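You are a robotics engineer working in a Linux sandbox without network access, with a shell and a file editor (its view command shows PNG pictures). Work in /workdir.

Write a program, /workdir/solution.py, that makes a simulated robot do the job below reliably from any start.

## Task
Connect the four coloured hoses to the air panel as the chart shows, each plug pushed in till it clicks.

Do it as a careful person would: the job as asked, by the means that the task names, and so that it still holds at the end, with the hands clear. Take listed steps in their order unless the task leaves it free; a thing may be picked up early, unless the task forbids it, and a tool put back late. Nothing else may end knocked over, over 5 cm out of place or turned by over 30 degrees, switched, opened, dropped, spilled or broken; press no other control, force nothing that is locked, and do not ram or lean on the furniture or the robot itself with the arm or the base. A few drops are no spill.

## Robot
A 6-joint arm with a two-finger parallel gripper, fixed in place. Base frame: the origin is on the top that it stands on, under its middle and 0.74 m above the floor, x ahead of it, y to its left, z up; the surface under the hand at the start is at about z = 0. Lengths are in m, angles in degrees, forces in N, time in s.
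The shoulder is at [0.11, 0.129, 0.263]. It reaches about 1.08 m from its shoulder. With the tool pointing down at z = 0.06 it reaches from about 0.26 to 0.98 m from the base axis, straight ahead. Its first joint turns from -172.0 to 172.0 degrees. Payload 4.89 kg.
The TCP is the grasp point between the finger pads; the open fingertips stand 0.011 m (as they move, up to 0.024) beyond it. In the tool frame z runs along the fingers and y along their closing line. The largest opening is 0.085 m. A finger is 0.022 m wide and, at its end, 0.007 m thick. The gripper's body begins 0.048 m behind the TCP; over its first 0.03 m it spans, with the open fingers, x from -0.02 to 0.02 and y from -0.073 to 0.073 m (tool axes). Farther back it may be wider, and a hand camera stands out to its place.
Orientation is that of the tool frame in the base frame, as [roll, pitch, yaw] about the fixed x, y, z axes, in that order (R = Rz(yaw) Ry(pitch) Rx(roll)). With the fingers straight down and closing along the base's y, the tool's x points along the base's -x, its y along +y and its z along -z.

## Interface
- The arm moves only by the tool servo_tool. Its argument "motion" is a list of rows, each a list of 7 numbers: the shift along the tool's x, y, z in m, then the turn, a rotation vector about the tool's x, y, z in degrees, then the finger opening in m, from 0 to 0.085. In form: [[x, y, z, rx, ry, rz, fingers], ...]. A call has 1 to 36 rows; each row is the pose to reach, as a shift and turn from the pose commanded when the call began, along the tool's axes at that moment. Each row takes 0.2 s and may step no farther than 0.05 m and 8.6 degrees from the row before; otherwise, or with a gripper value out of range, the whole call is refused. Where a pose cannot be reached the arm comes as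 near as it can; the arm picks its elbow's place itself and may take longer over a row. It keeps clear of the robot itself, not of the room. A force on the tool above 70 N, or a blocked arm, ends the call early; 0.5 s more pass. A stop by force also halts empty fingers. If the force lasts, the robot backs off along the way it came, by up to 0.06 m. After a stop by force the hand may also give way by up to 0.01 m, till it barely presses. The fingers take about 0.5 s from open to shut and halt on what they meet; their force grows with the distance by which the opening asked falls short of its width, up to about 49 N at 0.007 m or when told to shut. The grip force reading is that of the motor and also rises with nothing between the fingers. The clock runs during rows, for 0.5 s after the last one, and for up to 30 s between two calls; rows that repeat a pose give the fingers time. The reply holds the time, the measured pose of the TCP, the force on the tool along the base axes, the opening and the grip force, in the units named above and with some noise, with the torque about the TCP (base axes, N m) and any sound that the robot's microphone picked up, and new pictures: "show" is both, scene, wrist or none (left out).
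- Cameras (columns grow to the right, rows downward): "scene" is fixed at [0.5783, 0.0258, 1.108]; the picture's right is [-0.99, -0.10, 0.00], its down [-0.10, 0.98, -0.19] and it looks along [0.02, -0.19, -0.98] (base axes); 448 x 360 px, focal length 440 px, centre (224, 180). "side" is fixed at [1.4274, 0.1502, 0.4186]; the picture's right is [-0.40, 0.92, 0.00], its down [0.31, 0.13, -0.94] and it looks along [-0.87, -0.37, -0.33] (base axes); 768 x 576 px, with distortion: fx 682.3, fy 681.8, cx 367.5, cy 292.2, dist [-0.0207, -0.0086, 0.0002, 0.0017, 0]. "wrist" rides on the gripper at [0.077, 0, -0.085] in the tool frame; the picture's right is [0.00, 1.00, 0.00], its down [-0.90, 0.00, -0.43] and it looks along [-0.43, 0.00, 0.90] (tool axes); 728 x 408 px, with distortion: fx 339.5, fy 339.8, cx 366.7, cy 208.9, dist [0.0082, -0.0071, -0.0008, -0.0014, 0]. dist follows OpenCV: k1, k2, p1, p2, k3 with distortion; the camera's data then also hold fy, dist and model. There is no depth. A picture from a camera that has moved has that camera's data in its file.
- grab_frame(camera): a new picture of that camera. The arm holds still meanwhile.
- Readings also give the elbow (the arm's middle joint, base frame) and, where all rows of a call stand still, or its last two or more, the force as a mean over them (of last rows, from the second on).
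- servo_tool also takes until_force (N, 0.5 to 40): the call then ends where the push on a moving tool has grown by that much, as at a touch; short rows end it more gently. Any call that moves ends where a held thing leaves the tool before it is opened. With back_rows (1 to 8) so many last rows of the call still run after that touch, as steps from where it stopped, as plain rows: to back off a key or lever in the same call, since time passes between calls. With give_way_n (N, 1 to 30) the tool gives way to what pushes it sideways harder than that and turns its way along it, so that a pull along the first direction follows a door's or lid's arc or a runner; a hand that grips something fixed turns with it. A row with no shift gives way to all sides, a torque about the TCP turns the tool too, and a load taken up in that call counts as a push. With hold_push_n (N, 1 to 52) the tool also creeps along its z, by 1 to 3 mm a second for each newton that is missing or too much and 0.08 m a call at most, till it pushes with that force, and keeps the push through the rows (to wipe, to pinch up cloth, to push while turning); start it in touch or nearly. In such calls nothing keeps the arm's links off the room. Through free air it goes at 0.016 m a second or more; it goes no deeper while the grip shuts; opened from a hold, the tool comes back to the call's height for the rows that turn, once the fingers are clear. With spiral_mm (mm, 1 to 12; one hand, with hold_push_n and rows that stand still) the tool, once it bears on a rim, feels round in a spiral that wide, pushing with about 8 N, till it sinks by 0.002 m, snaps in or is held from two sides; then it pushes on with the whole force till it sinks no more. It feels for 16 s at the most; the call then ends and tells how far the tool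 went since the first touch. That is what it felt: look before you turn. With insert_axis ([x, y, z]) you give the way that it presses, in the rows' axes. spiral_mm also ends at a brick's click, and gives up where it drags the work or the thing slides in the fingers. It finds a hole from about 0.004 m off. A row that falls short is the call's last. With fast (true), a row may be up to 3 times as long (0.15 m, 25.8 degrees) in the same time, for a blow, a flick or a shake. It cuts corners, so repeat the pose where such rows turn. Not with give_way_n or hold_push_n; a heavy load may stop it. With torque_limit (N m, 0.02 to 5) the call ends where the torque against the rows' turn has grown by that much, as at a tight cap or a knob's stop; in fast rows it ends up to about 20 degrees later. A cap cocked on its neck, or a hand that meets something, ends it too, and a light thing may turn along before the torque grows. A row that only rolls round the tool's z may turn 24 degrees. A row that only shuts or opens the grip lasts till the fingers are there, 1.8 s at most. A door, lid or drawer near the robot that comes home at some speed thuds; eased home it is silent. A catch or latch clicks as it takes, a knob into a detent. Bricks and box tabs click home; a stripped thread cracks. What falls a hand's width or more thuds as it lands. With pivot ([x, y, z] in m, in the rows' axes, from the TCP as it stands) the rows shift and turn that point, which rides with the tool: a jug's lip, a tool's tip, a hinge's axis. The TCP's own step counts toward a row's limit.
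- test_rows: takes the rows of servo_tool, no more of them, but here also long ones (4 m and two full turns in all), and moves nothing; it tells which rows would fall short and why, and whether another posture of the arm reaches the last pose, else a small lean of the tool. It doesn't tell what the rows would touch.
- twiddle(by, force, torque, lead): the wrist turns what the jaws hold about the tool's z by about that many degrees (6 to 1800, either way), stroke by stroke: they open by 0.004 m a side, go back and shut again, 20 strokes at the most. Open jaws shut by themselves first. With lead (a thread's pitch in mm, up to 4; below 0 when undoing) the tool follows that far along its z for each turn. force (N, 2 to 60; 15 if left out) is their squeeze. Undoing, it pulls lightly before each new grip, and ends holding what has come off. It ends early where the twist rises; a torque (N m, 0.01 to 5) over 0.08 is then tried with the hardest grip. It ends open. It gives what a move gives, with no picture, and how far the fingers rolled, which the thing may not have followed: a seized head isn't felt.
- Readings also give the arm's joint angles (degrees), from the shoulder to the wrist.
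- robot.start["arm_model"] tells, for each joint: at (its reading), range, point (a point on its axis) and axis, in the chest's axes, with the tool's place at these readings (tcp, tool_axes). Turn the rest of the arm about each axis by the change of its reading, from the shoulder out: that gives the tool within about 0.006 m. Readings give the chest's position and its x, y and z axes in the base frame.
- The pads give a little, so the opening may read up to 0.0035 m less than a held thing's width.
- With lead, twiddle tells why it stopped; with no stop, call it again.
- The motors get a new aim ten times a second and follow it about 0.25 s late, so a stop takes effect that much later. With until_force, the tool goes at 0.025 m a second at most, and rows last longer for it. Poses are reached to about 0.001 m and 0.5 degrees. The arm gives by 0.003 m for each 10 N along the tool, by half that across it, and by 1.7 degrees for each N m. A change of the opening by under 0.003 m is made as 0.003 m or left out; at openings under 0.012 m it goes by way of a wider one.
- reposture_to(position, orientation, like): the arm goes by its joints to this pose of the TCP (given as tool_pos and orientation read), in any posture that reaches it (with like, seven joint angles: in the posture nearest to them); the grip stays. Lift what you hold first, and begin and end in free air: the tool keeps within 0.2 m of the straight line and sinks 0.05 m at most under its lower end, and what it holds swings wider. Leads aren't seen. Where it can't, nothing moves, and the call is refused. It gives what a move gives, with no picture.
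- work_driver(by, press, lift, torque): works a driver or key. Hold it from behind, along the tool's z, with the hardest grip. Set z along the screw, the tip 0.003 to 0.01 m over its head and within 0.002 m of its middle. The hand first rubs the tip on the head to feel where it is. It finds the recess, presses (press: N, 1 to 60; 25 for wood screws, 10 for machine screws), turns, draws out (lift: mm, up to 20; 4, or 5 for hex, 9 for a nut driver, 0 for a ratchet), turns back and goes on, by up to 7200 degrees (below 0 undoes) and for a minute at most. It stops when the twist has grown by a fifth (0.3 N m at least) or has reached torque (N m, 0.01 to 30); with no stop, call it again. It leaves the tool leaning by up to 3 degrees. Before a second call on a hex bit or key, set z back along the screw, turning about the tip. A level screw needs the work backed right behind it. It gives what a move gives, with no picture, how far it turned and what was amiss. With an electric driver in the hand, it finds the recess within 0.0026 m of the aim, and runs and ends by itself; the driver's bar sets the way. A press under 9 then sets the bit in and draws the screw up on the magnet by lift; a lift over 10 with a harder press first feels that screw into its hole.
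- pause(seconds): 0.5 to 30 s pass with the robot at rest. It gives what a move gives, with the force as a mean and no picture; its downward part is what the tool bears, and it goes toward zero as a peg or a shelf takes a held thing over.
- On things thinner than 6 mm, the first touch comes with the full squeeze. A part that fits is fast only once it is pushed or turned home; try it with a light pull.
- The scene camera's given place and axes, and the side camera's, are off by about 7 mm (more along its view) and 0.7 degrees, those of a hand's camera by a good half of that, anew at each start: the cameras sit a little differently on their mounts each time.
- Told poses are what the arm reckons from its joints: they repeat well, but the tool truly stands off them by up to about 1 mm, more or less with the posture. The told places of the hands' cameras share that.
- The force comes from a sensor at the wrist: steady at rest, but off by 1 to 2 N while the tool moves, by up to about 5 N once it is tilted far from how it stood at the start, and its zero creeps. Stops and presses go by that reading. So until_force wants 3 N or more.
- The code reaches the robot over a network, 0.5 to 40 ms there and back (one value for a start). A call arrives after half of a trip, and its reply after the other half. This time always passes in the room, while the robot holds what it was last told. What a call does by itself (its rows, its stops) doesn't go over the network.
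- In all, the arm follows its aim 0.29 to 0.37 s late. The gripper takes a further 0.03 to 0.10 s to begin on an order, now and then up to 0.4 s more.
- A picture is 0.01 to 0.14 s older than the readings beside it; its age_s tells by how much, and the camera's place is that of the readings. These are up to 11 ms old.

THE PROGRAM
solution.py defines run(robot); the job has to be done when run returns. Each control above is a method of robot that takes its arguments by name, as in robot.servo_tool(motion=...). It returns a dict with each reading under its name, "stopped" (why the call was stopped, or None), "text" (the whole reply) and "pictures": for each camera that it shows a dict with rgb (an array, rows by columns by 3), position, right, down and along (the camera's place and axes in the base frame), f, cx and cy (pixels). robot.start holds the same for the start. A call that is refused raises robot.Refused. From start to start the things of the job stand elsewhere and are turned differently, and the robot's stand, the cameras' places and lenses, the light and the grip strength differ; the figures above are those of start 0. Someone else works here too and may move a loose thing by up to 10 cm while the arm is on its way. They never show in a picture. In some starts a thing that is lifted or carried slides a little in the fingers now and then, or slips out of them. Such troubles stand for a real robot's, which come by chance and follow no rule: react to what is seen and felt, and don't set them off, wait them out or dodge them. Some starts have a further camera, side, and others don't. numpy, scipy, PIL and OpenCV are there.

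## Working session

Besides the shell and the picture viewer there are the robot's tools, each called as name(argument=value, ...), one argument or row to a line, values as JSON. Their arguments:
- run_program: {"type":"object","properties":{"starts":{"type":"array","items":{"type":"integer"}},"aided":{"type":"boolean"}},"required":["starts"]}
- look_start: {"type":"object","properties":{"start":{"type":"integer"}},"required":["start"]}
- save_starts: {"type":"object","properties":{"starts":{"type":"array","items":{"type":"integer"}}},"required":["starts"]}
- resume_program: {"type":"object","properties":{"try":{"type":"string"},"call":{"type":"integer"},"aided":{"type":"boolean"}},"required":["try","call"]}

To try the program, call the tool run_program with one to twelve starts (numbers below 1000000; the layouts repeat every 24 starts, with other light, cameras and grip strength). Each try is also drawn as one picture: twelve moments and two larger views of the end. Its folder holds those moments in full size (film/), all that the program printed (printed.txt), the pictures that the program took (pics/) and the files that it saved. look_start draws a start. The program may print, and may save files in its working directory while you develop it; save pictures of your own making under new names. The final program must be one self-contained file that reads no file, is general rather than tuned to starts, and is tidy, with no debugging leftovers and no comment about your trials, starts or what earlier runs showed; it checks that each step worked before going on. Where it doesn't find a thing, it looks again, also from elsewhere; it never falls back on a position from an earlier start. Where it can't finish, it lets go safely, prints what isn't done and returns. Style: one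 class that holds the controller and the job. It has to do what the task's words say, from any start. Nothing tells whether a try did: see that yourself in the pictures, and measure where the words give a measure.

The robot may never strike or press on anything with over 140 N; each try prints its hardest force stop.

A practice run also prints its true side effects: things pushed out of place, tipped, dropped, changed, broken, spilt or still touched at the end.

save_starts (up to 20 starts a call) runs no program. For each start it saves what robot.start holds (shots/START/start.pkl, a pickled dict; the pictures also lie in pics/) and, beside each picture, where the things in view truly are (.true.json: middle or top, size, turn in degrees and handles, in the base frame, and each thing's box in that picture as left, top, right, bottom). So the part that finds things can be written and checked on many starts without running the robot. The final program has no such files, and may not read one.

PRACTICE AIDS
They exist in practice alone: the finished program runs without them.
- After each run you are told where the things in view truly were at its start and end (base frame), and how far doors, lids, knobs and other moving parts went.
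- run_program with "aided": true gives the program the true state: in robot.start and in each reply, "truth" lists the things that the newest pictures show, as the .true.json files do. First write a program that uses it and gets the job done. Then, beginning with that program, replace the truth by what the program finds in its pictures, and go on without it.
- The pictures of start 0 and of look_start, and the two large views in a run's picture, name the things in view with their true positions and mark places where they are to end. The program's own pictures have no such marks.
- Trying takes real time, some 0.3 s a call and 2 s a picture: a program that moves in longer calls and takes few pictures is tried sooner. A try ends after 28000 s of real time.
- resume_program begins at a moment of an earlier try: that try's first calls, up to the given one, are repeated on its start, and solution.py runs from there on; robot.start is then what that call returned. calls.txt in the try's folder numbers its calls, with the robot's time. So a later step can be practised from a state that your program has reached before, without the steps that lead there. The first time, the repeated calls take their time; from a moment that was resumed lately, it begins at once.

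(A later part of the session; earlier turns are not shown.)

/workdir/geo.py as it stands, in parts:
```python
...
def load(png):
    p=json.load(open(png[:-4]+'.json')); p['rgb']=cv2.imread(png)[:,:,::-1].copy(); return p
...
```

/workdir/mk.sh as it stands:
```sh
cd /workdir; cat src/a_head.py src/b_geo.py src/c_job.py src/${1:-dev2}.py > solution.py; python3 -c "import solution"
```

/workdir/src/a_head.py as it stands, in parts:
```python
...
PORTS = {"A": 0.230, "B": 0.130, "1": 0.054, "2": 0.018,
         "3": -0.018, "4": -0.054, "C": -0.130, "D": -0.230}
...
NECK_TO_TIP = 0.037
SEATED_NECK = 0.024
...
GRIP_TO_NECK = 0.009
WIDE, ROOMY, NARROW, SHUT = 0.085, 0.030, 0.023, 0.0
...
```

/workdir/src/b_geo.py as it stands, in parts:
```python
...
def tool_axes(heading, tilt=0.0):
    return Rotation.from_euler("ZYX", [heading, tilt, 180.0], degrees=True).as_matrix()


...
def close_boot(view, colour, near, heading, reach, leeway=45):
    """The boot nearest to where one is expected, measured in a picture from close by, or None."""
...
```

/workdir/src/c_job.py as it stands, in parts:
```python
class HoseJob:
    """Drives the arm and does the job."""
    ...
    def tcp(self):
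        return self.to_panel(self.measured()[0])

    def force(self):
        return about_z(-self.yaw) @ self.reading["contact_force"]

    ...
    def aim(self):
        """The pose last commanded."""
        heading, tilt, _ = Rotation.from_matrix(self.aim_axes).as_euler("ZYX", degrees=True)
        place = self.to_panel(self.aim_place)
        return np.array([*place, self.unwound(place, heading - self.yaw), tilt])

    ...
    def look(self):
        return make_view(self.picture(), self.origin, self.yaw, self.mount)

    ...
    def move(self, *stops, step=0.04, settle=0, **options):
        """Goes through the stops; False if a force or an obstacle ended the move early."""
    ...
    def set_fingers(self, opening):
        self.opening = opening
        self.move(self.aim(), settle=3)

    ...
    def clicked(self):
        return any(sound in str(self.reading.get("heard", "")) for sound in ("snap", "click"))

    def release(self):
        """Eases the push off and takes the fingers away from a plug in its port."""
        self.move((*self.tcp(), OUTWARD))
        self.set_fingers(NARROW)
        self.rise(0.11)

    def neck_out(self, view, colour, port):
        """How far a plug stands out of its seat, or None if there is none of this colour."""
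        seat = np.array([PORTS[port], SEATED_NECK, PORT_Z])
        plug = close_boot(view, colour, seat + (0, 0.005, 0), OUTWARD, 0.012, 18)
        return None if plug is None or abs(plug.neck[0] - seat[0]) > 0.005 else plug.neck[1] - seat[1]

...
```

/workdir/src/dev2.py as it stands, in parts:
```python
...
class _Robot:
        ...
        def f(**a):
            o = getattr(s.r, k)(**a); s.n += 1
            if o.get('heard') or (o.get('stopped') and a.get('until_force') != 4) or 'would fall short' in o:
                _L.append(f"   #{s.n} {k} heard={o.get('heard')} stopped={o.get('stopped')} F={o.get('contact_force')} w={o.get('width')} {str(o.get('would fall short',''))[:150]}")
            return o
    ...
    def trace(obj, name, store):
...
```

run_program(
  starts=[0,15],
)

```text
start 0: the program ran to its end; ended at 401 s after 235 calls; force stops 0; side effects: none; picture: runs/009_start0/film.png
truly, at the start (base frame, m): blue air hose middle [0.337, -0.274, 0.007]; blue hose plug middle [0.503, -0.248, 0.008], turned -172.0 degrees; blue hose plug middle [0.172, -0.246, 0.007], turned -57.0 degrees; yellow air hose middle [0.778, -0.152, 0.004]; yellow hose plug middle [0.947, -0.128, 0.007], turned -7.0 degrees; yellow hose plug middle [0.609, -0.14, 0.007], turned 17.0 degrees; red air hose middle [0.831, -0.227, 0.004]; red hose plug middle [1.0, -0.204, 0.007], turned -10.0 degrees; red hose plug middle [0.661, -0.215, 0.007], turned 14.0 degrees; green air hose middle [0.413, -0.268, 0.005]; green hose plug middle [0.569, -0.201, 0.007], turned -7.0 degrees; green hose plug middle [0.246, -0.295, 0.008], turned -168.0 degrees
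truly, at the end (base frame, m): blue air hose middle [0.342, -0.26, 0.004]; blue hose plug middle [0.51, -0.238, 0.007], turned -15.0 degrees; blue hose plug middle [0.173, -0.246, 0.007], turned 32.0 degrees; yellow air hose middle [0.675, -0.225, 0.022]; yellow hose plug middle [0.78, -0.298, 0.04], turned -50.0 degrees; yellow hose plug middle [0.568, -0.299, 0.04], turned 37.0 degrees; red air hose middle [0.477, -0.209, 0.023]; red hose plug middle [0.532, -0.299, 0.04], turned 121.0 degrees; red hose plug middle [0.42, -0.299, 0.04], turned 106.0 degrees; green air hose middle [0.408, -0.214, 0.02]; green hose plug middle [0.32, -0.299, 0.04], turned -92.0 degrees; green hose plug middle [0.496, -0.299, 0.04], turned 136.0 degrees; hose chart middle [0.511, -0.53, 0.133], turned -176.0 degrees
seated ['2', '3', '4', 'A', 'C', 'D'] setbacks 0 missed 0 real 406

start 15: the program ran to its end; ended at 545 s after 308 calls; force stops 0; side effects: none; picture: runs/009_start15/film.png
truly, at the start (base frame, m): blue air hose middle [0.372, -0.156, 0.004]; blue hose plug middle [0.539, -0.122, 0.007], turned -8.0 degrees; blue hose plug middle [0.201, -0.156, 0.007], turned 19.0 degrees; yellow air hose middle [0.765, -0.155, 0.004]; yellow hose plug middle [0.918, -0.08, 0.007], turned 10.0 degrees; yellow hose plug middle [0.599, -0.195, 0.007], turned 34.0 degrees; red air hose middle [0.748, -0.256, 0.004]; red hose plug middle [0.917, -0.235, 0.007], turned -11.0 degrees; red hose plug middle [0.578, -0.241, 0.007], turned 13.0 degrees; green air hose middle [0.176, -0.269, 0.004]; green hose plug middle [0.343, -0.238, 0.007], turned -8.0 degrees; green hose plug middle [0.005, -0.266, 0.007], turned 9.0 degrees; hose chart middle [0.553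, -0.591, 0.133], turned 179.0 degrees
truly, at the end (base frame, m): blue air hose middle [0.591, -0.254, 0.02]; blue hose plug middle [0.554, -0.349, 0.04], turned -71.0 degrees; blue hose plug middle [0.63, -0.345, 0.039], turned 79.0 degrees; yellow air hose middle [0.625, -0.266, 0.028]; yellow hose plug middle [0.518, -0.345, 0.039], turned -91.0 degrees; yellow hose plug middle [0.73, -0.348, 0.04], turned 93.0 degrees; red air hose middle [0.426, -0.255, 0.022]; red hose plug middle [0.482, -0.345, 0.039], turned -85.0 degrees; red hose plug middle [0.37, -0.345, 0.04], turned 69.0 degrees; green air hose middle [0.358, -0.264, 0.021]; green hose plug middle [0.27, -0.349, 0.04], turned -104.0 degrees; green hose plug middle [0.446, -0.348, 0.04], turned 52.0 degrees; hose chart middle [0.553, -0.591, 0.133], turned 179.0 degrees
seated ['1', '2', '3', '4', 'A', 'B', 'C', 'D'] setbacks 0 missed 2 real 556
```

```bash
cd /workdir; cut -c1-190 runs/009_start15/trace.txt | grep -v -E "close_boot|pinch|survey|plan_landing|lift_clear|lay_out|bend_round|choose_plug" | head -130; tail -12 runs/009_start0/trace.txt | cut -c1-250
```

```text
t=6 #0-5 find_panel() -> True w=0.0853 tcp=[11.7, 95.2, 400.2]
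t=8 #5-7 study_chart() -> True w=0.0853 tcp=[0.1, 19.7, 370.3]
t=24 #7-19 measure_panel() -> True w=0.0853 tcp=[-149.9, 30.1, 99.5]
     red: [89.5, 120.5]@0/0.70/room 6.0 [404.5, 125.0]@180/0.70/room 26.5
     yellow: [110.5, 170.0]@20/0.74/room 14.6 [409.0, 276.5]@200/0.70/room 24.1
     green: [-483.5, 95.0]@10/0.74/room 24.2 [-170.0, 123.5]@190/0.73/room 24.0
     blue: [-285.5, 206.0]@10/0.75/room 26.6 [25.0, 236.0]@180/0.69/room 25.0
t=46 #27-33 take_plug({colour=green place=[-161.1, 125.1, 7.0] heading=190.0 opening=30.0 room=24.0}) -> 18.8 w=0.0161 tcp=[-161.6, 122.7, 25.7]
      aim [-229.9, 31.8, 58.7] tcp [-229.7, 32.1, 58.4] F [-0.6  0.8  0.4] g=59.4
      aim [-230.0, 22.7, 58.8] tcp [-230.2, 24.6, 58.9] F [0.8 7.1 1.4] g=58.4
      aim [-230.0, 20.7, 58.8] tcp [-230.1, 24.0, 58.7] F [ 0.3 11.3  2.5] g=58.9
      aim [-230.0, 18.7, 58.8] tcp [-230.1, 21.5, 58.8] F [1.6 8.4 1.5] g=58.6
      aim [-230.0, 16.7, 58.8] tcp [-230.1, 21.2, 58.8] F [ 1.4 12.7  3. ] g=58.6
      aim [-230.0, 14.7, 58.8] tcp [-230.3, 20.2, 58.7] F [ 1.5 16.6  4.5] g=58.4
      aim [-230.0, 12.7, 58.8] tcp [-230.3, 19.7, 58.7] F [ 1.1 21.1  5.7] g=59.0
      aim [-230.0, 10.7, 58.8] tcp [-229.9, 18.4, 58.5] F [-1.4 23.3  6.4] g=59.1
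   #48 servo_tool heard=snap stopped=None F=[0.5, 21.8, 5.4] w=0.0161 
      aim [-230.0, 8.7, 58.8] tcp [-230.3, 15.5, 58.8] F [ 0.5 21.8  5.4] g=58.9
t=87 #39-48 push((-230.0,58.8) 27.7) -> in w=0.0161 tcp=[-230.3, 15.5, 58.8]
t=87 #37-48 plug_in(green D 18.8) -> True w=0.0161 tcp=[-230.3, 15.5, 58.8]
t=91 #52-52 neck_out(view green D) -> 0.8 w=0.0232 tcp=[-230.2, 16.2, 110.2]
t=91 #27-52 connect({colour=green place=[-161.1, 125.1, 7.0] heading=190.0 opening=30.0 room=24.0}) -> True w=0.0232 tcp=[-230.2, 16.2, 110.2]
     red: [89.5, 120.5]@0/0.72/room 6.0 [404.5, 125.0]@180/0.70/room 26.5
     yellow: [110.5, 170.0]@20/0.74/room -2.6 [409.0, 276.5]@200/0.69/room 24.1
     green: [-90.5, 300.5]@240/0.73/room 24.2
     blue: [-285.5, 206.0]@10/0.72/room 26.1 [25.0, 239.0]@190/0.68/room 25.1
t=115 #60-66 take_plug({colour=green place=[-86.0, 308.3, 7.0] heading=240.0 opening=30.0 room=24.2}) -> 18.7 w=0.0161 tcp=[-85.3, 306.5, 25.6]
      aim [-54.2, 32.0, 58.8] tcp [-54.7, 31.8, 58.9] F [-0.1  0.8 -0.3] g=59.5
      aim [-54.0, 23.1, 58.7] tcp [-54.3, 24.8, 58.6] F [0.4 5.5 0.9] g=58.8
      aim [-54.0, 21.1, 58.7] tcp [-54.5, 23.9, 58.5] F [1.2 8.3 1.2] g=59.2
      aim [-54.0, 19.1, 58.7] tcp [-54.5, 21.6, 58.4] F [1.5 8.  2.2] g=58.6
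      aim [-54.0, 17.1, 58.7] tcp [-54.3, 20.7, 58.8] F [ 1.2 10.7  2.7] g=58.7
      aim [-54.0, 15.1, 58.7] tcp [-54.3, 19.8, 58.8] F [ 1.2 14.6  4. ] g=58.7
      aim [-54.0, 13.1, 58.7] tcp [-54.5, 18.9, 58.7] F [ 1.5 19.4  4. ] g=59.0
   #78 servo_tool heard=snap stopped=None F=[0.0, 15.9, 2.7] w=0.0161 
      aim [-54.0, 11.1, 58.7] tcp [-54.2, 16.1, 58.8] F [ 0.  15.9  2.7] g=59.1
t=139 #70-78 push((-54.0,58.7) 28.1) -> in w=0.0161 tcp=[-54.2, 16.1, 58.8]
t=139 #68-78 plug_in(green 4 18.7) -> True w=0.0161 tcp=[-54.2, 16.1, 58.8]
t=143 #82-82 neck_out(view green 4) -> 1.2 w=0.0232 tcp=[-54.3, 16.3, 110.0]
t=143 #60-82 connect({colour=green place=[-86.0, 308.3, 7.0] heading=240.0 opening=30.0 room=24.2}) -> True w=0.0232 tcp=[-54.3, 16.3, 110.0]
     red: [89.5, 120.5]@0/0.72/room 6.0 [404.5, 125.0]@180/0.70/room 26.5
     yellow: [110.5, 170.0]@20/0.74/room 14.6 [409.0, 276.5]@200/0.70/room 24.1
     blue: [-285.5, 206.0]@10/0.73/room 26.6 [25.0, 239.0]@190/0.71/room 25.1
t=165 #90-96 take_plug({colour=red place=[80.5, 120.5, 7.0] heading=0.0 opening=30.0 room=6.0}) -> 18.9 w=0.0161 tcp=[82.2, 118.8, 25.7]
      aim [-130.2, 31.5, 59.1] tcp [-130.5, 31.0, 59.6] F [0.2 1.1 0.5] g=58.7
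      aim [-130.0, 22.7, 58.9] tcp [-130.1, 24.6, 58.9] F [0.  5.5 0.9] g=58.9
      aim [-130.0, 20.7, 58.9] tcp [-130.0, 24.4, 58.9] F [-2.1 12.3  4.5] g=58.1
      aim [-130.0, 31.6, 59.0] tcp [-130.0, 31.3, 59.4] F [-0.2  0.2 -0.7] g=58.7
t=201 #102-106 push((-130.0,58.9) 27.7) -> missed w=0.0161 tcp=[-130.0, 31.3, 59.4]
      aim [-130.0, 31.6, 61.8] tcp [-130.0, 31.3, 61.9] F [ 0.1  0.4 -0.7] g=58.1
      aim [-130.0, 22.7, 61.7] tcp [-130.3, 25.6, 60.4] F [ 0.9  7.4 -1.8] g=58.7
      aim [-130.0, 20.7, 61.7] tcp [-129.9, 24.1, 59.9] F [ 0.9  9.3 -1.6] g=58.9
      aim [-130.0, 18.7, 61.7] tcp [-130.1, 23.6, 59.8] F [ 1.  11.8 -0.9] g=58.6
      aim [-130.0, 16.7, 61.7] tcp [-129.8, 20.5, 59.6] F [-1.4 10.6 -1.4] g=58.7
      aim [-130.0, 14.7, 61.7] tcp [-130.0, 20.0, 59.6] F [ 0.3 15.5  0.3] g=59.2
      aim [-130.0, 12.7, 61.7] tcp [-130.0, 19.8, 59.6] F [-1.8 19.5  1.4] g=58.7
      aim [-130.0, 10.7, 61.7] tcp [-129.9, 19.2, 59.6] F [-1.3 25.2  2.6] g=58.4
      aim [-130.0, 8.7, 61.7] tcp [-130.0, 18.0, 59.7] F [-0.8 27.4  2.8] g=58.8
      aim [-130.0, 6.7, 61.7] tcp [-130.0, 17.6, 59.7] F [ 0.2 33.5  4.6] g=59.1
      aim [-130.0, 4.7, 61.7] tcp [-130.1, 16.8, 59.2] F [ 0.1 33.6  3.7] g=58.7
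      aim [-130.0, 2.7, 61.7] tcp [-130.2, 14.8, 58.7] F [ 1.  35.3  1.4] g=59.1
      aim [-130.0, 0.7, 61.7] tcp [-130.1, 12.6, 58.5] F [ 0.3 34.3  1.2] g=58.7
      aim [-130.0, -1.3, 61.7] tcp [-130.1, 10.4, 58.7] F [ 0.4 33.3  0.4] g=58.5
t=215 #106-120 push((-130.0,61.7) 27.7) -> in w=0.0161 tcp=[-130.1, 10.4, 58.7]
t=215 #100-120 plug_in(red C 18.9) -> True w=0.0161 tcp=[-130.1, 10.4, 58.7]
t=219 #124-124 neck_out(view red C) -> 4.5 w=0.0232 tcp=[-130.0, 10.4, 110.2]
t=219 #90-124 connect({colour=red place=[80.5, 120.5, 7.0] heading=0.0 opening=30.0 room=6.0}) -> True w=0.0232 tcp=[-130.0, 10.4, 110.2]
     red: [-50.0, 338.0]@240/0.71/room 24.8
     yellow: [110.5, 170.0]@20/0.75/room 24.0 [409.0, 276.5]@200/0.70/room 24.1
     blue: [-285.5, 206.0]@10/0.73/room 26.6 [25.0, 239.0]@190/0.69/room 25.1
t=243 #132-138 take_plug({colour=red place=[-45.5, 345.8, 7.0] heading=240.0 opening=30.0 room=24.8}) -> 19.3 w=0.0161 tcp=[-47.2, 343.9, 26.0]
      aim [-18.1, 32.3, 59.2] tcp [-18.3, 31.9, 59.1] F [ 0.1  1.  -0.1] g=58.8
      aim [-18.0, 23.5, 59.3] tcp [-18.3, 25.3, 59.7] F [0.4 6.6 0.5] g=58.7
      aim [-18.0, 21.5, 59.3] tcp [-18.2, 24.2, 59.3] F [-0.1 11.9  1.9] g=58.4
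      aim [-18.0, 19.5, 59.3] tcp [-18.4, 23.1, 59.3] F [ 0.4 11.8 -0.4] g=58.3
      aim [-18.0, 17.5, 59.3] tcp [-18.3, 21.3, 59.2] F [ 1.1 12.3  0.4] g=58.0
      aim [-18.0, 15.5, 59.3] tcp [-18.0, 20.8, 59.1] F [-1.5 17.2  4. ] g=58.6
      aim [-18.0, 13.5, 59.3] tcp [-18.1, 20.5, 59.4] F [ 1.1 20.2  2.2] g=58.6
      aim [-18.0, 11.5, 59.3] tcp [-18.0, 19.4, 59.1] F [-2.  24.8  6. ] g=59.0
      aim [-18.0, 9.5, 59.3] tcp [-18.1, 19.3, 59.2] F [ 1.  29.1  4.9] g=58.7
      aim [-18.0, 7.5, 59.3] tcp [-17.9, 18.4, 58.3] F [-1.3 33.   5.5] g=58.8
      aim [-18.0, 5.5, 59.3] tcp [-18.0, 16.9, 57.9] F [ 1.2 34.1  4.6] g=58.8
      aim [-18.0, 3.5, 59.3] tcp [-17.9, 15.4, 57.5] F [-1.3 34.5  3.1] g=58.7
      aim [-18.0, 1.5, 59.3] tcp [-17.9, 12.9, 57.1] F [ 1.3 34.2  1.9] g=58.7
      aim [-18.0, -0.5, 59.3] tcp [-18.1, 10.7, 57.2] F [ 1.8 32.4 -0.3] g=59.0
t=276 #142-156 push((-18.0,59.3) 28.5) -> in w=0.0161 tcp=[-18.1, 10.7, 57.2]
t=276 #140-156 plug_in(red 3 19.3) -> True w=0.0161 tcp=[-18.1, 10.7, 57.2]
t=279 #160-160 neck_out(view red 3) -> 6.1 w=0.0232 tcp=[-17.8, 11.0, 110.1]
t=279 #132-160 connect({colour=red place=[-45.5, 345.8, 7.0] heading=240.0 opening=30.0 room=24.8}) -> True w=0.0232 tcp=[-17.8, 11.0, 110.1]
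     yellow: [110.5, 170.0]@20/0.74/room 24.0 [409.0, 276.5]@200/0.70/room 24.1
     blue: [-285.5, 206.0]@10/0.71/room 26.1 [25.0, 239.0]@190/0.68/room 25.1
t=302 #168-174 take_plug({colour=blue place=[33.9, 240.6, 7.0] heading=190.0 opening=30.0 room=25.1}) -> 18.5 w=0.0161 tcp=[33.5, 237.4, 25.3]
      aim [54.1, 32.0, 58.8] tcp [54.3, 31.9, 59.4] F [ 0.4  0.9 -0.5] g=58.8
      aim [54.0, 23.1, 58.5] tcp [54.1, 24.9, 58.7] F [0.1 7.8 1.2] g=58.4
      aim [54.0, 21.1, 58.5] tcp [53.9, 24.2, 58.3] F [-0.3 12.   2.2] g=58.9
      aim [54.1, 32.0, 58.4] tcp [54.3, 31.8, 58.3] F [-0.5  0.5 -0.1] g=59.0
t=337 #180-184 push((54.0,58.5) 28.1) -> missed w=0.0161 tcp=[54.3, 31.8, 58.3]
      aim [53.9, 32.2, 61.5] tcp [53.6, 32.6, 61.9] F [-0.5  0.6 -0.3] g=59.3
      aim [54.0, 23.1, 61.3] tcp [53.4, 26.3, 60.0] F [-0.8  8.7 -2.3] g=58.5
      aim [54.0, 21.1, 61.3] tcp [53.6, 24.8, 59.2] F [ 2.5 11.2 -3.2] g=58.9
      aim [54.0, 19.1, 61.3] tcp [53.8, 23.3, 59.1] F [ 2.7 14.4 -2.8] g=58.7
      aim [54.0, 17.1, 61.3] tcp [53.7, 21.2, 58.9] F [ 2.8 12.9 -4.3] g=58.5
      aim [54.0, 15.1, 61.3] tcp [53.7, 20.6, 59.0] F [ 2.1 15.5 -4.2] g=58.9
      aim [54.0, 13.1, 61.3] tcp [53.8, 19.7, 59.1] F [ 2.2 21.4 -1.2] g=59.2
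      aim [54.0, 11.1, 61.3] tcp [53.9, 19.3, 59.0] F [ 2.1 24.9 -0.1] g=58.7
      aim [54.0, 9.1, 61.3] tcp [53.9, 19.2, 59.1] F [ 2.3 28.9  1. ] g=58.7
   #194 servo_tool heard=snap stopped=None F=[2.8, 22.9, -0.9] w=0.0161 
      aim [54.0, 7.1, 61.3] tcp [53.6, 15.5, 59.1] F [ 2.8 22.9 -0.9] g=58.6
t=347 #184-194 push((54.0,61.3) 28.1) -> in w=0.0161 tcp=[53.6, 15.5, 59.1]
t=347 #178-194 plug_in(blue 1 18.5) -> True w=0.0161 tcp=[53.6, 15.5, 59.1]
t=351 #198-198 neck_out(view blue 1) -> 0.4 w=0.0232 tcp=[53.0, 15.1, 110.2]
t=351 #168-198 connect({colour=blue place=[33.9, 240.6, 7.0] heading=190.0 opening=30.0 room=25.1}) -> True w=0.0232 tcp=[53.0, 15.1, 110.2]
     yellow: [110.5, 170.0]@20/0.75/room 24.0 [409.0, 276.5]@200/0.70/room 24.1
     blue: [104.5, 335.0]@260/0.73/room 25.4
t=375 #206-213 take_plug({colour=blue place=[106.1, 343.9, 7.0] heading=260.0 opening=30.0 room=25.4}) -> 18.7 w=0.0161 tcp=[107.7, 342.6, 25.4]
      aim [129.9, 31.9, 58.6] tcp [129.7, 32.3, 58.3] F [0.2 1.7 0.2] g=58.8
      aim [130.0, 22.7, 58.7] tcp [129.8, 24.8, 58.3] F [0.8 7.7 1.2] g=59.0
      aim [130.0, 20.7, 58.7] tcp [129.8, 24.3, 58.5] F [ 1.  11.   1.2] g=58.8
      aim [130.0, 18.7, 58.7] tcp [129.9, 23.3, 58.6] F [ 0.1 15.3  3.7] g=58.8
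      aim [130.0, 16.7, 58.7] tcp [130.0, 20.6, 58.8] F [ 0.3 13.1  3.1] g=58.8
      aim [130.0, 14.7, 58.7] tcp [130.0, 20.5, 58.8] F [-0.2 17.4  4. ] g=58.9
      aim [130.0, 12.7, 58.7] tcp [129.9, 19.9, 59.0] F [-1.1 20.9  4.6] g=58.6
      aim [130.0, 10.7, 58.7] tcp [130.0, 19.7, 59.0] F [-1.2 24.8  5.7] g=58.9
      aim [130.0, 8.7, 58.7] tcp [130.1, 18.3, 58.9] F [-1.8 28.8  5.9] g=58.7
      aim [130.0, 6.7, 58.7] tcp [130.0, 18.0, 58.7] F [-1.4 32.2  5.7] g=59.3
      aim [130.0, 4.7, 58.7] tcp [130.1, 16.4, 58.0] F [-0.6 34.3  5.1] g=59.2
      aim [130.0, 2.7, 58.7] tcp [130.1, 14.9, 57.7] F [-0.5 34.9  4.3] g=58.6
      aim [130.0, 0.7, 58.7] tcp [129.9, 12.6, 57.4] F [ 0.5 34.1  4.3] g=58.5
      aim [130.0, -1.3, 58.7] tcp [130.0, 10.2, 56.9] F [ 1.5 33.6  1.7] g=58.9
t=408 #217-231 push((130.0,58.7) 27.7) -> in w=0.0161 tcp=[130.0, 10.2, 56.9]
t=380 #218-218 neck_out(view yellow A) -> 1.2 w=0.0232 tcp=[230.3, 16.3, 110.5]
t=380 #194-218 connect({colour=yellow place=[73.1, 345.4, 7.0] heading=260.0 opening=30.0 room=24.4}) -> True w=0.0232 tcp=[230.3, 16.3, 110.5]
t=389 #218-225 survey(0) -> dict w=0.0304 tcp=[-245.4, 44.9, 419.3]
     blue: [-366.5, 62.0]@0/0.69/room 26.5 [-60.5, 72.5]@180/0.60/room -9.5 [-221.0, 18.5]@20/0.55/room -18.5
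   #226 test_rows heard=None stopped=None F=None w=None row 4 (row 4: the arm would meet the robot's body; short by 0.047 m and 2.0 degrees; no clear posture reaches the last pose from here; it does with th
t=389 #225-226 choose_plug() -> None w=0.0304 tcp=[-245.4, 44.9, 419.3]
t=397 #226-232 survey(60.0) -> dict w=0.0304 tcp=[298.0, 116.3, 419.1]
     blue: [-366.5, 62.0]@0/0.66/room 26.5 [-224.0, 20.0]@20/0.57/room -17.1
   #233 test_rows heard=None stopped=None F=None w=None row 5 (row 5: the arm would meet the robot's body; short by 0.066 m and 3.0 degrees; no clear posture reaches the last pose from here; it does with th
t=397 #232-233 choose_plug() -> None w=0.0304 tcp=[298.0, 116.3, 419.1]
t=397 #233-233 let_go() -> None w=0.0304 tcp=[298.0, 116.3, 419.1]
origin [549.5, -310.2, 0.6] yaw -0.11 mount [ 0.5  2.2 -3.6 -1.  -4.7  0.8]
```

View /workdir/runs/009_start15/film.png

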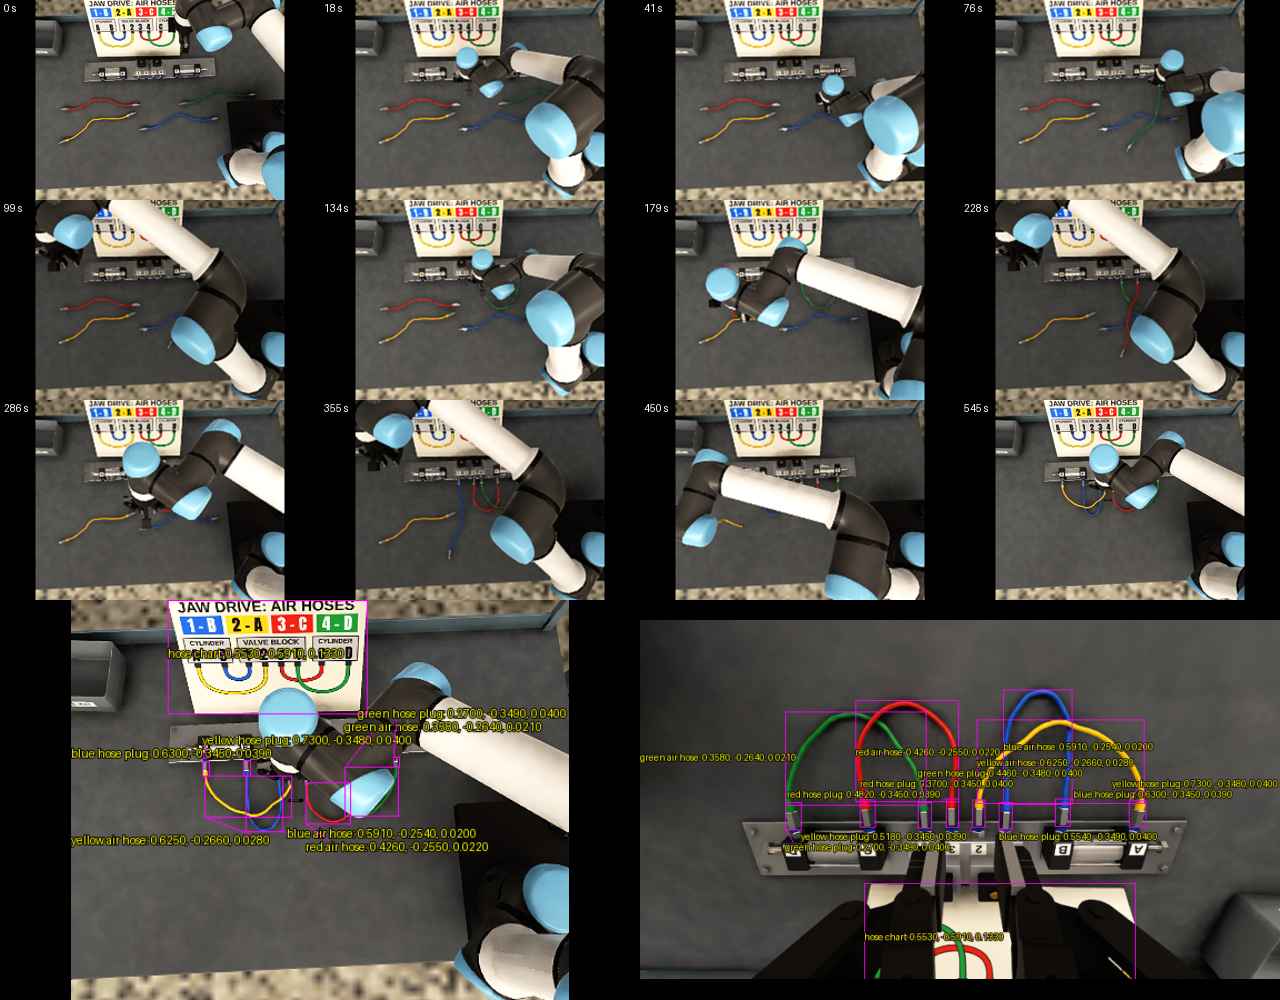

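```bash
cd /workdir; grep -B1 -A1 "heard=snap" runs/009_start0/trace.txt | grep aim | cut -c1-120; grep -c missed runs/009_start0/trace.txt; grep -E "^     [a-z]|choose" runs/009_start0/trace.txt | cut -c1-170 | head -24; sed -n 122,127p runs/009_start15/calls.txt | cut -c1-150
cat > src/dev3.py <<'E'


def run(robot):
    import pickle
    j = HoseJob(robot)
    j.origin, j.yaw, j.mount = ORIGIN, YAW, MOUNT
    def say(t): print(t, np.round(j.aim()[:3]*1000,1), np.round(j.tcp()*1000,1), np.round(j.force(),1), j.reading['moment'], j.reading['orientation'], j.reading['width'], j.reading.get('heard'), j.reading['stopped'])
    j.opening = NARROW
    for port, back in (('C', 0.0125), ('3', 0.024)):
        u = PORTS[port]
        j.move((u, 0.02, 0.11, 90), settle=2)
        out = j.neck_out(j.look(), 'red', port); print(out)
        v = SEATED_NECK + out + back
        j.move((u, v, 0.09, 90), (u, v, 0.059, 90), step=0.01); j.set_fingers(SHUT); say('shut'); j.look()
        for d in np.arange(0.003, 0.024, 0.002):
            j.move((u, v - d, 0.059, 90), step=0.002); say('push')
            if j.clicked() or j.force()[1] > 55: break
        j.look()
        j.release(); print(j.neck_out(j.look(), 'red', port))
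E
python3 - <<'E'
import pickle
_,o,y,m=pickle.load(open('/workdir/runs/009_start15/log.pkl','rb'))
s=open('/workdir/src/dev3.py').read().replace('ORIGIN, YAW, MOUNT',f'np.array({o.tolist()}), {y}, np.array({m.tolist()})')
open('/workdir/src/dev3.py','w').write(s)
E
sh mk.sh dev3
```

```text
      aim [-230.0, 5.4, 59.0] tcp [-229.8, 16.8, 57.4] F [ 0.8 34.2  5.4] g=48.5
      aim [-230.0, 3.4, 59.0] tcp [-229.7, 13.5, 57.0] F [ 1.1 28.4  1.2] g=49.1
      aim [-54.0, 11.5, 59.4] tcp [-53.8, 18.6, 59.0] F [ 2.3 19.7  2. ] g=48.9
      aim [-54.0, 9.5, 59.4] tcp [-53.7, 16.2, 59.1] F [ 1.5 19.2  2.2] g=48.9
      aim [-130.0, 11.1, 59.1] tcp [-129.5, 17.3, 58.9] F [ 1.8 20.   4.2] g=49.1
      aim [-130.0, 9.1, 59.1] tcp [-129.7, 15.4, 58.8] F [ 1.9 18.1  4. ] g=49.1
      aim [-18.0, 10.7, 58.9] tcp [-17.6, 18.2, 58.5] F [ 1.3 22.5  3.5] g=49.0
      aim [-18.0, 8.7, 58.9] tcp [-17.5, 15.1, 58.8] F [ 0.6 20.3  3.3] g=49.1
      aim [18.0, 10.7, 58.5] tcp [18.7, 16.2, 58.6] F [ 1.5 15.8  3.6] g=48.9
      aim [18.0, 8.7, 58.5] tcp [18.3, 14.5, 58.5] F [ 1.6 18.   3.8] g=48.3
      aim [230.0, 11.0, 58.8] tcp [230.7, 19.3, 58.7] F [-2.9 22.4  2.6] g=48.5
      aim [230.0, 9.0, 58.8] tcp [230.5, 16.4, 58.5] F [-0.1 17.8  1.1] g=49.1
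0
     red: [437.5, 105.5]@180/0.68/room 26.5 [122.5, 96.5]@0/0.66/room 26.5
     yellow: [385.0, 182.0]@180/0.68/room 25.0 [73.0, 168.5]@10/0.62/room 22.1
     green: [4.0, 105.5]@200/0.70/room 24.1 [-293.0, 17.0]@10/0.69/room 1.2
     blue: [-60.5, 60.5]@190/0.73/room -5.5 [-366.5, 62.0]@0/0.68/room 26.5
t=31 #26-27 choose_plug() -> {colour=green place=[12.5, 108.6, 7.0] heading=200.0 opening=30.0 room=24.1} w=0.0304 tcp=[250.1, 50.2, 420.4]
     red: [122.5, 96.5]@0/0.67/room 26.5 [439.0, 105.5]@180/0.67/room 25.0
     yellow: [385.0, 182.0]@180/0.69/room 25.0 [73.0, 168.5]@10/0.62/room 24.9
     green: [-114.5, 311.0]@250/0.72/room 24.1
     blue: [-53.0, 74.0]@180/0.69/room 25.0 [-365.0, 62.0]@0/0.68/room 25.0 [-237.5, 29.0]@160/0.56/room -14.0
t=99 #62-63 choose_plug() -> {colour=green place=[-111.4, 319.5, 7.0] heading=250.0 opening=30.0 room=24.1} w=0.0304 tcp=[250.7, 49.3, 418.8]
     red: [437.5, 105.5]@180/0.69/room 26.5 [122.5, 96.5]@0/0.66/room 26.5
     yellow: [385.0, 182.0]@180/0.68/room 25.0 [71.5, 171.5]@0/0.63/room 26.5
     blue: [-366.5, 62.0]@0/0.67/room 26.5 [-59.0, 71.0]@170/0.59/room -10.1 [-221.0, 20.0]@20/0.55/room -17.9
t=152 #93-95 choose_plug() -> {colour=red place=[113.5, 96.5, 7.0] heading=0.0 opening=30.0 room=26.5} w=0.0304 tcp=[250.4, 49.4, 419.5]
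     red: [-75.5, 336.5]@260/0.68/room 24.4
     yellow: [385.0, 182.0]@180/0.69/room 25.0 [73.0, 168.5]@10/0.62/room 24.9
     blue: [-366.5, 62.0]@0/0.66/room 26.5 [-60.5, 74.0]@180/0.59/room -9.5 [-221.0, 20.0]@20/0.57/room -17.9
t=216 #127-128 choose_plug() -> {colour=red place=[-73.9, 345.4, 7.0] heading=260.0 opening=30.0 room=24.4} w=0.0304 tcp=[250.1, 50.5, 420.1]
     yellow: [385.0, 182.0]@180/0.68/room 25.0 [71.5, 168.5]@10/0.63/room 26.3
     blue: [-366.5, 62.0]@0/0.69/room 26.5 [-62.0, 74.0]@180/0.58/room -11.0 [-221.0, 20.0]@20/0.57/room -17.9
t=271 #159-161 choose_plug() -> {colour=yellow place=[62.6, 166.9, 7.0] heading=10.0 opening=30.0 room=26.3} w=0.0304 tcp=[249.7, 50.0, 420.2]
     yellow: [71.5, 336.5]@260/0.69/room 24.4
     blue: [-366.5, 62.0]@0/0.67/room 26.5 [-221.0, 18.5]@20/0.56/room -18.5
t=333 #193-194 choose_plug() -> {colour=yellow place=[73.1, 345.4, 7.0] heading=260.0 opening=30.0 room=24.4} w=0.0304 tcp=[-245.5, 45.2, 419.3]
122 218.0 s servo_tool
123 219.1 s servo_tool
124 219.1 s grab_frame
125 220.3 s servo_tool
126 222.8 s servo_tool
127 222.8 s grab_frame
```

resume_program(
  try="009_start15",
  call=160,
)

```text
start 15: the program ran to its end; ended at 321 s after 42 calls; force stops 0; side effects: none; picture: runs/010_start15/film.png
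truly, at the start (base frame, m): blue air hose middle [0.372, -0.156, 0.004]; blue hose plug middle [0.539, -0.122, 0.007], turned -8.0 degrees; blue hose plug middle [0.201, -0.156, 0.007], turned 19.0 degrees; yellow air hose middle [0.765, -0.155, 0.004]; yellow hose plug middle [0.918, -0.08, 0.007], turned 10.0 degrees; yellow hose plug middle [0.599, -0.195, 0.007], turned 34.0 degrees; red air hose middle [0.748, -0.256, 0.004]; red hose plug middle [0.917, -0.235, 0.007], turned -11.0 degrees; red hose plug middle [0.578, -0.241, 0.007], turned 13.0 degrees; green air hose middle [0.176, -0.269, 0.004]; green hose plug middle [0.343, -0.238, 0.007], turned -8.0 degrees; green hose plug middle [0.005, -0.266, 0.007], turned 9.0 degrees; hose chart middle [0.553, -0.591, 0.133], turned 179.0 degrees
truly, at the end (base frame, m): blue air hose middle [0.372, -0.156, 0.004]; blue hose plug middle [0.539, -0.122, 0.007], turned -16.0 degrees; blue hose plug middle [0.201, -0.156, 0.007], turned 26.0 degrees; yellow air hose middle [0.765, -0.155, 0.004]; yellow hose plug middle [0.918, -0.08, 0.007], turned 5.0 degrees; yellow hose plug middle [0.599, -0.195, 0.007], turned 44.0 degrees; red air hose middle [0.426, -0.255, 0.02]; red hose plug middle [0.482, -0.345, 0.038], turned -85.0 degrees; red hose plug middle [0.37, -0.345, 0.039], turned 91.0 degrees; green air hose middle [0.358, -0.264, 0.021]; green hose plug middle [0.27, -0.349, 0.04], turned -102.0 degrees; green hose plug middle [0.446, -0.348, 0.04], turned 59.0 degrees; hose chart middle [0.553, -0.591, 0.133], turned 179.0 degrees
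.2] 0.0115 None None
push [-130.    31.5   59. ] [-130.4   39.8   58.2] [ 1.8 25.4  4.7] [0.35, -0.06, 0.11] [180.0, -1.6, 90.4] 0.0115 None None
push [-130.    29.5   59. ] [-130.1   39.4   57.6] [ 0.4 30.7  3.2] [0.42, 0.05, 0.05] [-179.8, -2.0, 90.2] 0.0115 None None
push [-130.    27.5   59. ] [-130.2   38.3   56.9] [-0.2 32.8  4.3] [0.42, 0.04, 0.01] [-179.8, -2.0, 90.2] 0.0115 None None
push [-130.    25.5   59. ] [-130.2   38.1   56.9] [ 0.1 37.3  3.7] [0.54, 0.03, 0.02] [-179.8, -2.3, 90.2] 0.0115 None None
push [-130.    23.5   59. ] [-130.2   37.8   56.9] [ 0.5 42.8  5.1] [0.55, -0.01, 0.03] [-179.8, -2.6, 90.3] 0.0115 None None
push [-130.    21.5   59. ] [-130.1   37.7   57. ] [ 1.3 48.3  6.8] [0.59, 0.0, 0.02] [-179.8, -2.9, 90.3] 0.0115 None None
push [-130.    19.5   59. ] [-130.1   37.6   57. ] [ 1.6 54.5  8.3] [0.61, -0.02, 0.04] [-179.8, -3.1, 90.3] 0.0115 None None
push [-130.    17.5   59. ] [-130.1   37.5   57. ] [ 1.7 57.   8.9] [0.72, -0.02, 0.02] [-179.8, -3.3, 90.4] 0.0115 None None
0.005851973182678695
0.00637484151457246
shut [-18.   54.5  59. ] [-18.   54.7  59. ] [0.4 0.9 0.8] [-0.09, 0.0, 0.0] [-180.0, 0.0, 90.1] 0.0043 None None
push [-18.   51.4  59. ] [-18.1  53.1  59. ] [0.5 6.5 0.9] [-0.03, -0.01, 0.0] [180.0, -0.4, 90.2] 0.0043 None None
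push [-18.   49.4  59. ] [-18.1  52.3  58.5] [ 0.8 10.4  2. ] [0.0, -0.02, 0.0] [-180.0, -0.6, 90.2] 0.0043 None None
push [-18.   47.4  59. ] [-18.2  51.5  58. ] [ 1.6 13.3  2.7] [0.06, 0.05, 0.02] [180.0, -0.8, 90.2] 0.0043 None None
push [-18.   45.4  59. ] [-18.6  50.9  58.2] [ 2.1 16.1  2.3] [0.06, 0.05, 0.01] [180.0, -1.0, 90.2] 0.0043 None None
push [-18.   43.4  59. ] [-18.6  50.   57.6] [ 1.5 19.   1.7] [0.21, 0.01, 0.01] [-179.9, -1.2, 90.2] 0.0043 None None
push [-18.   41.4  59. ] [-18.3  48.8  57.4] [ 0.3 24.2  2.3] [0.25, 0.04, 0.0] [-179.8, -1.5, 90.2] 0.0043 None None
push [-18.   39.4  59. ] [-18.2  48.4  57.5] [-0.3 28.6  2.1] [0.36, 0.03, 0.0] [-179.8, -1.7, 90.3] 0.0043 None None
push [-18.   37.4  59. ] [-18.1  48.3  57.3] [-0.7 32.5  4.1] [0.38, 0.02, 0.0] [-179.8, -1.9, 90.3] 0.0043 None None
push [-18.   35.4  59. ] [-18.1  48.2  57.5] [ 0.2 37.1  3.6] [0.51, 0.02, -0.01] [-179.8, -2.2, 90.3] 0.0043 None None
push [-18.   33.4  59. ] [-18.1  48.   57.6] [ 0.9 42.4  4.5] [0.61, 0.06, 0.0] [-179.7, -2.5, 90.4] 0.0043 None None
push [-18.   31.4  59. ] [-18.1  47.9  57.6] [ 0.1 48.8  8.6] [0.67, 0.01, -0.01] [-179.8, -2.8, 90.4] 0.0043 None None
0.006989114994048147
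```

```bash
cd /workdir; cat > src/exp_head.py <<'E'


def setup(robot):
    j = HoseJob(robot)
    j.origin, j.yaw, j.mount = ORIGIN, YAW, MOUNT
    return j
E
cat > mkexp.sh <<'E'
cd /workdir; python3 - $1 <<'P'
import pickle,sys
_,o,y,m=pickle.load(open(f'/workdir/runs/{sys.argv[1]}/log.pkl','rb'))
s=open('/workdir/src/exp_head.py').read().replace('ORIGIN, YAW, MOUNT',f'np.array({o.tolist()}), {y}, np.array({m.tolist()})')
open('/workdir/src/dev3.py','w').write(s+open('/workdir/src/exp.py').read())
P
sh mk.sh dev3
E
cat > src/exp.py <<'E'
def run(robot):
    j = setup(robot); j.opening = SHUT; out = open('trace.txt', 'w')
    u0, z0 = PORTS['C'], 0.0589
    for du, dz, tilt, yaw in [(0,0,0,0),(0,0,2,0),(0,0,4,0),(0,0,-2,0),(0,1.5,0,0),(0,-1.5,0,0),(1.5,0,0,0),(-1.5,0,0,0),(0,0,0,2),(0,0,0,-2),(0,0,0,0)]:
        j.move((u0, 0.042, z0, 90), step=0.005, settle=2)
        p = close_boot(j.look(), 'red', j.tcp() + (0, GRIP_TO_NECK, -0.0189), 90, 0.012, 24)
        touch = j.tcp()[1] - p.neck[1] + NECK_TO_TIP
        off = tool_axes(90 + yaw, tilt) @ (-touch + 0.006, 0, 0.0189)
        def pose(d): return (u0 + du / 1000 - off[0], -d + 0.006 - off[1], 0.04 + dz / 1000 - off[2], 90 + yaw, tilt)
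        j.move(pose(-0.004), step=0.005, settle=2); f0 = j.force(); rec = []; click = False
        for d in np.arange(0.003, 0.03, 0.0015):
            j.move(pose(d), step=0.002); f = j.force() - f0
            rec.append('%.1f:%.0f/%.0f/%.0f' % ((pose(0)[1] - j.tcp()[1]) * 1000, *f))
            if j.clicked(): click = True; break
            if f[1] > 29: break
        pull = []
        for d2 in np.arange(d - 0.003, -0.012, -0.003):
            j.move(pose(d2), step=0.002); pull.append('%.0f%s' % (j.force()[1] - f0[1], j.reading.get('heard', '')))
        print((du, dz, tilt, yaw), 'touch %.1f' % (touch * 1000), 'CLICK' if click else 'no', ' '.join(rec), '| pull', ' '.join(pull), file=out); out.flush()
E
sh mkexp.sh 009_start15
```

```text
(no output)
```

resume_program(
  try="009_start15",
  call=101,
)

```text
start 15: the program crashed; ended at 322 s after 127 calls; force stops 0; side effects: air red plug c is still touched; picture: runs/011_start15/film.png
truly, at the start (base frame, m): blue air hose middle [0.372, -0.156, 0.004]; blue hose plug middle [0.539, -0.122, 0.007], turned -8.0 degrees; blue hose plug middle [0.201, -0.156, 0.007], turned 19.0 degrees; yellow air hose middle [0.765, -0.155, 0.004]; yellow hose plug middle [0.918, -0.08, 0.007], turned 10.0 degrees; yellow hose plug middle [0.599, -0.195, 0.007], turned 34.0 degrees; red air hose middle [0.748, -0.256, 0.004]; red hose plug middle [0.917, -0.235, 0.007], turned -11.0 degrees; red hose plug middle [0.578, -0.241, 0.007], turned 13.0 degrees; green air hose middle [0.176, -0.269, 0.004]; green hose plug middle [0.343, -0.238, 0.007], turned -8.0 degrees; green hose plug middle [0.005, -0.266, 0.007], turned 9.0 degrees; hose chart middle [0.553, -0.591, 0.133], turned 179.0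 degrees
truly, at the end (base frame, m): blue air hose middle [0.372, -0.156, 0.004]; blue hose plug middle [0.539, -0.122, 0.007], turned -1.0 degrees; blue hose plug middle [0.201, -0.156, 0.007], turned 26.0 degrees; yellow air hose middle [0.765, -0.155, 0.004]; yellow hose plug middle [0.918, -0.08, 0.007], turned 5.0 degrees; yellow hose plug middle [0.599, -0.195, 0.007], turned 44.0 degrees; red air hose middle [0.405, -0.181, 0.017]; red hose plug middle [0.445, -0.012, 0.007], turned 99.0 degrees; red hose plug middle [0.37, -0.349, 0.041], turned -92.0 degrees; green air hose middle [0.358, -0.263, 0.021]; green hose plug middle [0.27, -0.349, 0.04], turned -99.0 degrees; green hose plug middle [0.446, -0.348, 0.04], turned 63.0 degrees; hose chart middle [0.553, -0.591, 0.133], turned 179.0 degrees
Traceback (most recent call last):
  File "solution.py", line 837, in run
    touch = j.tcp()[1] - p.neck[1] + NECK_TO_TIP
                         ^^^^^^
AttributeError: 'NoneType' object has no attribute 'neck'
```

```bash
cd /workdir; cat $(ls -d runs/*/ | tail -1)trace.txt
```

```text
(0, 0, 0, 0) touch 27.8 no 2.5:-0/3/1 3.0:-0/4/1 3.4:-1/7/2 3.5:-0/11/3 4.8:0/14/4 7.3:0/10/3 7.4:-0/15/4 7.9:-0/18/5 8.1:-0/21/6 9.1:0/24/6 9.3:-2/27/8 9.6:1/30/6 | pull 20 11 3 -3 -12 -1 -1 -1 -1 -1
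(0, 0, 2, 0) touch 27.0 no 2.3:1/3/-0 2.8:1/6/1 3.5:1/9/2 3.9:1/11/0 4.6:1/14/3 7.0:1/11/1 7.1:1/15/1 7.5:-1/20/2 7.7:1/24/6 8.2:-1/26/7 8.4:-1/30/8 | pull 22 12 4 -4 -10 1 -0 -0 0 -0
(0, 0, 4, 0) touch 26.2 no 2.0:-1/4/0 2.1:1/6/0 3.2:1/9/-0 3.6:1/10/-0 4.5:3/13/1 4.6:2/17/2 6.6:-0/14/0 7.0:2/19/3 7.1:-1/23/3 7.5:-0/26/4 7.7:-0/29/4 | pull 23 14 5 -4 -12 -1 -1 -0 -1 -1
(0, 0, -2, 0) touch 26.2 no 1.9:1/3/0 2.3:2/5/-1 2.9:1/9/-1 3.7:1/11/-0 5.4:-0/8/-0 6.4:2/12/1 6.8:1/14/1 7.1:-1/20/2 7.8:-1/22/3 8.0:-1/26/4 9.1:-0/26/4 9.4:-0/32/5 | pull 23 14 5 -4 -12 -4 -0 -1 -1 -0
(0, 1.5, 0, 0) touch 25.8 CLICK 1.2:0/5/-1 1.7:1/6/-1 2.0:1/8/-2 3.0:2/10/-2 3.9:-1/13/-0 6.3:1/11/-0 6.8:1/14/-1 6.8:-1/18/1 6.9:1/22/2 7.7:-2/24/2 7.8:-2/28/3 9.5:-1/28/3 12.1:-1/24/3 | pull 13 4 -0 -9 -18 -25 -30 -32 -31 -30 -31
```

```bash
cd /workdir; cat > pushes.py <<'E'
import re,sys
for d in sys.argv[1:]:
    rec=[]
    for l in open(d+'/trace.txt'):
        m=re.match(r'\s+aim \[(.*?)\] tcp \[(.*?)\] F \[(.*?)\]',l)
        if m: rec.append(([float(x) for x in m[2].split(',')],[float(x) for x in m[3].split()]))
        m=re.search(r' (push|press_home)\((.*)\) -> (\w+)',l)
        if m:
            try: t=float(m[2].split()[-1])
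            except: t=rec[0][0][1] if rec else 0
            print(d[-9:],m[1],m[2],m[3],' '.join('%.1f:%.0f/%.0f'%(t-p[1],f[1],f[2]) for p,f in rec[1:])); rec=[]
E
python3 pushes.py runs/009_start0 runs/009_start15; cat runs/010_start15/printed.txt | head -8
```

```text
09_start0 push (-230.0,59.0) 28.4 in 3.3:6/0 4.5:8/-0 5.2:10/-0 7.8:10/-0 8.0:15/3 8.2:20/4 9.7:22/4 9.9:29/5 10.5:32/6 11.6:34/5 14.9:28/1
09_start0 push (-54.0,59.4) 28.5 in 3.5:5/0 4.3:9/-0 6.6:6/-1 7.1:10/0 8.0:14/2 8.7:18/2 9.9:20/2 12.3:19/2
09_start0 push (-130.0,59.1) 28.1 in 3.5:5/0 4.5:8/-2 6.4:6/-2 7.6:10/-1 8.5:15/2 9.3:19/2 10.8:20/4 12.7:18/4
09_start0 push (-18.0,58.9) 27.7 in 3.5:6/-1 4.4:8/-0 7.0:7/-2 7.5:11/-1 8.3:15/2 8.9:20/3 9.5:22/4 12.6:20/3
09_start0 push (18.0,58.5) 27.7 in 3.2:6/1 4.3:9/1 6.5:7/1 7.3:11/2 8.3:14/3 8.9:19/4 11.5:16/4 13.2:18/4
09_start0 push (230.0,58.8) 28.0 in 3.1:6/0 4.0:8/-1 6.1:8/-1 6.8:11/0 7.3:15/1 8.0:19/1 8.7:22/3 11.6:18/1
9_start15 push (-230.0,58.8) 27.7 in 3.1:7/1 3.7:11/2 6.2:8/2 6.5:13/3 7.5:17/4 8.0:21/6 9.3:23/6 12.2:22/5
9_start15 push (-54.0,58.7) 28.1 in 3.3:6/1 4.2:8/1 6.5:8/2 7.4:11/3 8.3:15/4 9.2:19/4 12.0:16/3
9_start15 push (-130.0,58.9) 27.7 missed 3.1:6/1 3.3:12/4 -3.6:0/-1
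9_start15 push (-130.0,61.7) 27.7 in 2.1:7/-2 3.6:9/-2 4.1:12/-1 7.2:11/-1 7.7:16/0 7.9:20/1 8.5:25/3 9.7:27/3 10.1:34/5 10.9:34/4 12.9:35/1 15.1:34/1 17.3:33/0
9_start15 push (-18.0,59.3) 28.5 in 3.2:7/0 4.3:12/2 5.4:12/-0 7.2:12/0 7.7:17/4 8.0:20/2 9.1:25/6 9.2:29/5 10.1:33/6 11.6:34/5 13.1:34/3 15.6:34/2 17.8:32/-0
9_start15 push (54.0,58.5) 28.1 missed 3.2:8/1 3.9:12/2 -3.7:0/-0
9_start15 push (54.0,61.3) 28.1 in 1.8:9/-2 3.3:11/-3 4.8:14/-3 6.9:13/-4 7.5:16/-4 8.4:21/-1 8.8:25/-0 8.9:29/1 12.6:23/-1
9_start15 push (130.0,58.7) 27.7 in 2.9:8/1 3.4:11/1 4.4:15/4 7.1:13/3 7.2:17/4 7.8:21/5 8.0:25/6 9.4:29/6 9.7:32/6 11.3:34/5 12.8:35/4 15.1:34/4 17.5:34/2
9_start15 push (18.0,58.4) 28.5 in 2.8:5/-0 3.5:10/3 5.0:12/3 7.2:11/2 7.3:15/3 8.2:20/4 9.4:24/4 9.5:28/5 10.1:32/6 11.1:34/4 12.7:35/4 15.1:35/3 17.6:33/2
9_start15 push (230.0,58.6) 27.7 in 2.9:6/0 3.9:9/2 6.1:7/-0 6.6:10/2 7.5:14/3 8.0:17/4 8.8:22/5 11.6:19/4
0.004043130450027424
shut [-130.1   40.7   59.5] [-130.1   40.8   60. ] [-0.1  0.8  0.2] [-0.09, -0.01, 0.02] [180.0, -0.2, 89.9] 0.0115 None None
push [-130.    37.5   59. ] [-129.9   40.6   59.5] [1.  9.9 3.4] [-0.04, 0.03, 0.06] [180.0, -0.5, 90.0] 0.0115 None None
push [-130.    35.5   59. ] [-130.    40.5   59.4] [ 0.5 15.2  3.8] [0.11, -0.04, 0.04] [-180.0, -0.9, 90.1] 0.0115 None None
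push [-130.    33.5   59. ] [-130.1   40.3   59.2] [ 1.1 20.9  5. ] [0.23, -0.06, 0.04] [-180.0, -1.3, 90.2] 0.0115 None None
push [-130.    31.5   59. ] [-130.4   39.8   58.2] [ 1.8 25.4  4.7] [0.35, -0.06, 0.11] [180.0, -1.6, 90.4] 0.0115 None None
push [-130.    29.5   59. ] [-130.1   39.4   57.6] [ 0.4 30.7  3.2] [0.42, 0.05, 0.05] [-179.8, -2.0, 90.2] 0.0115 None None
push [-130.    27.5   59. ] [-130.2   38.3   56.9] [-0.2 32.8  4.3] [0.42, 0.04, 0.01] [-179.8, -2.0, 90.2] 0.0115 None None
```

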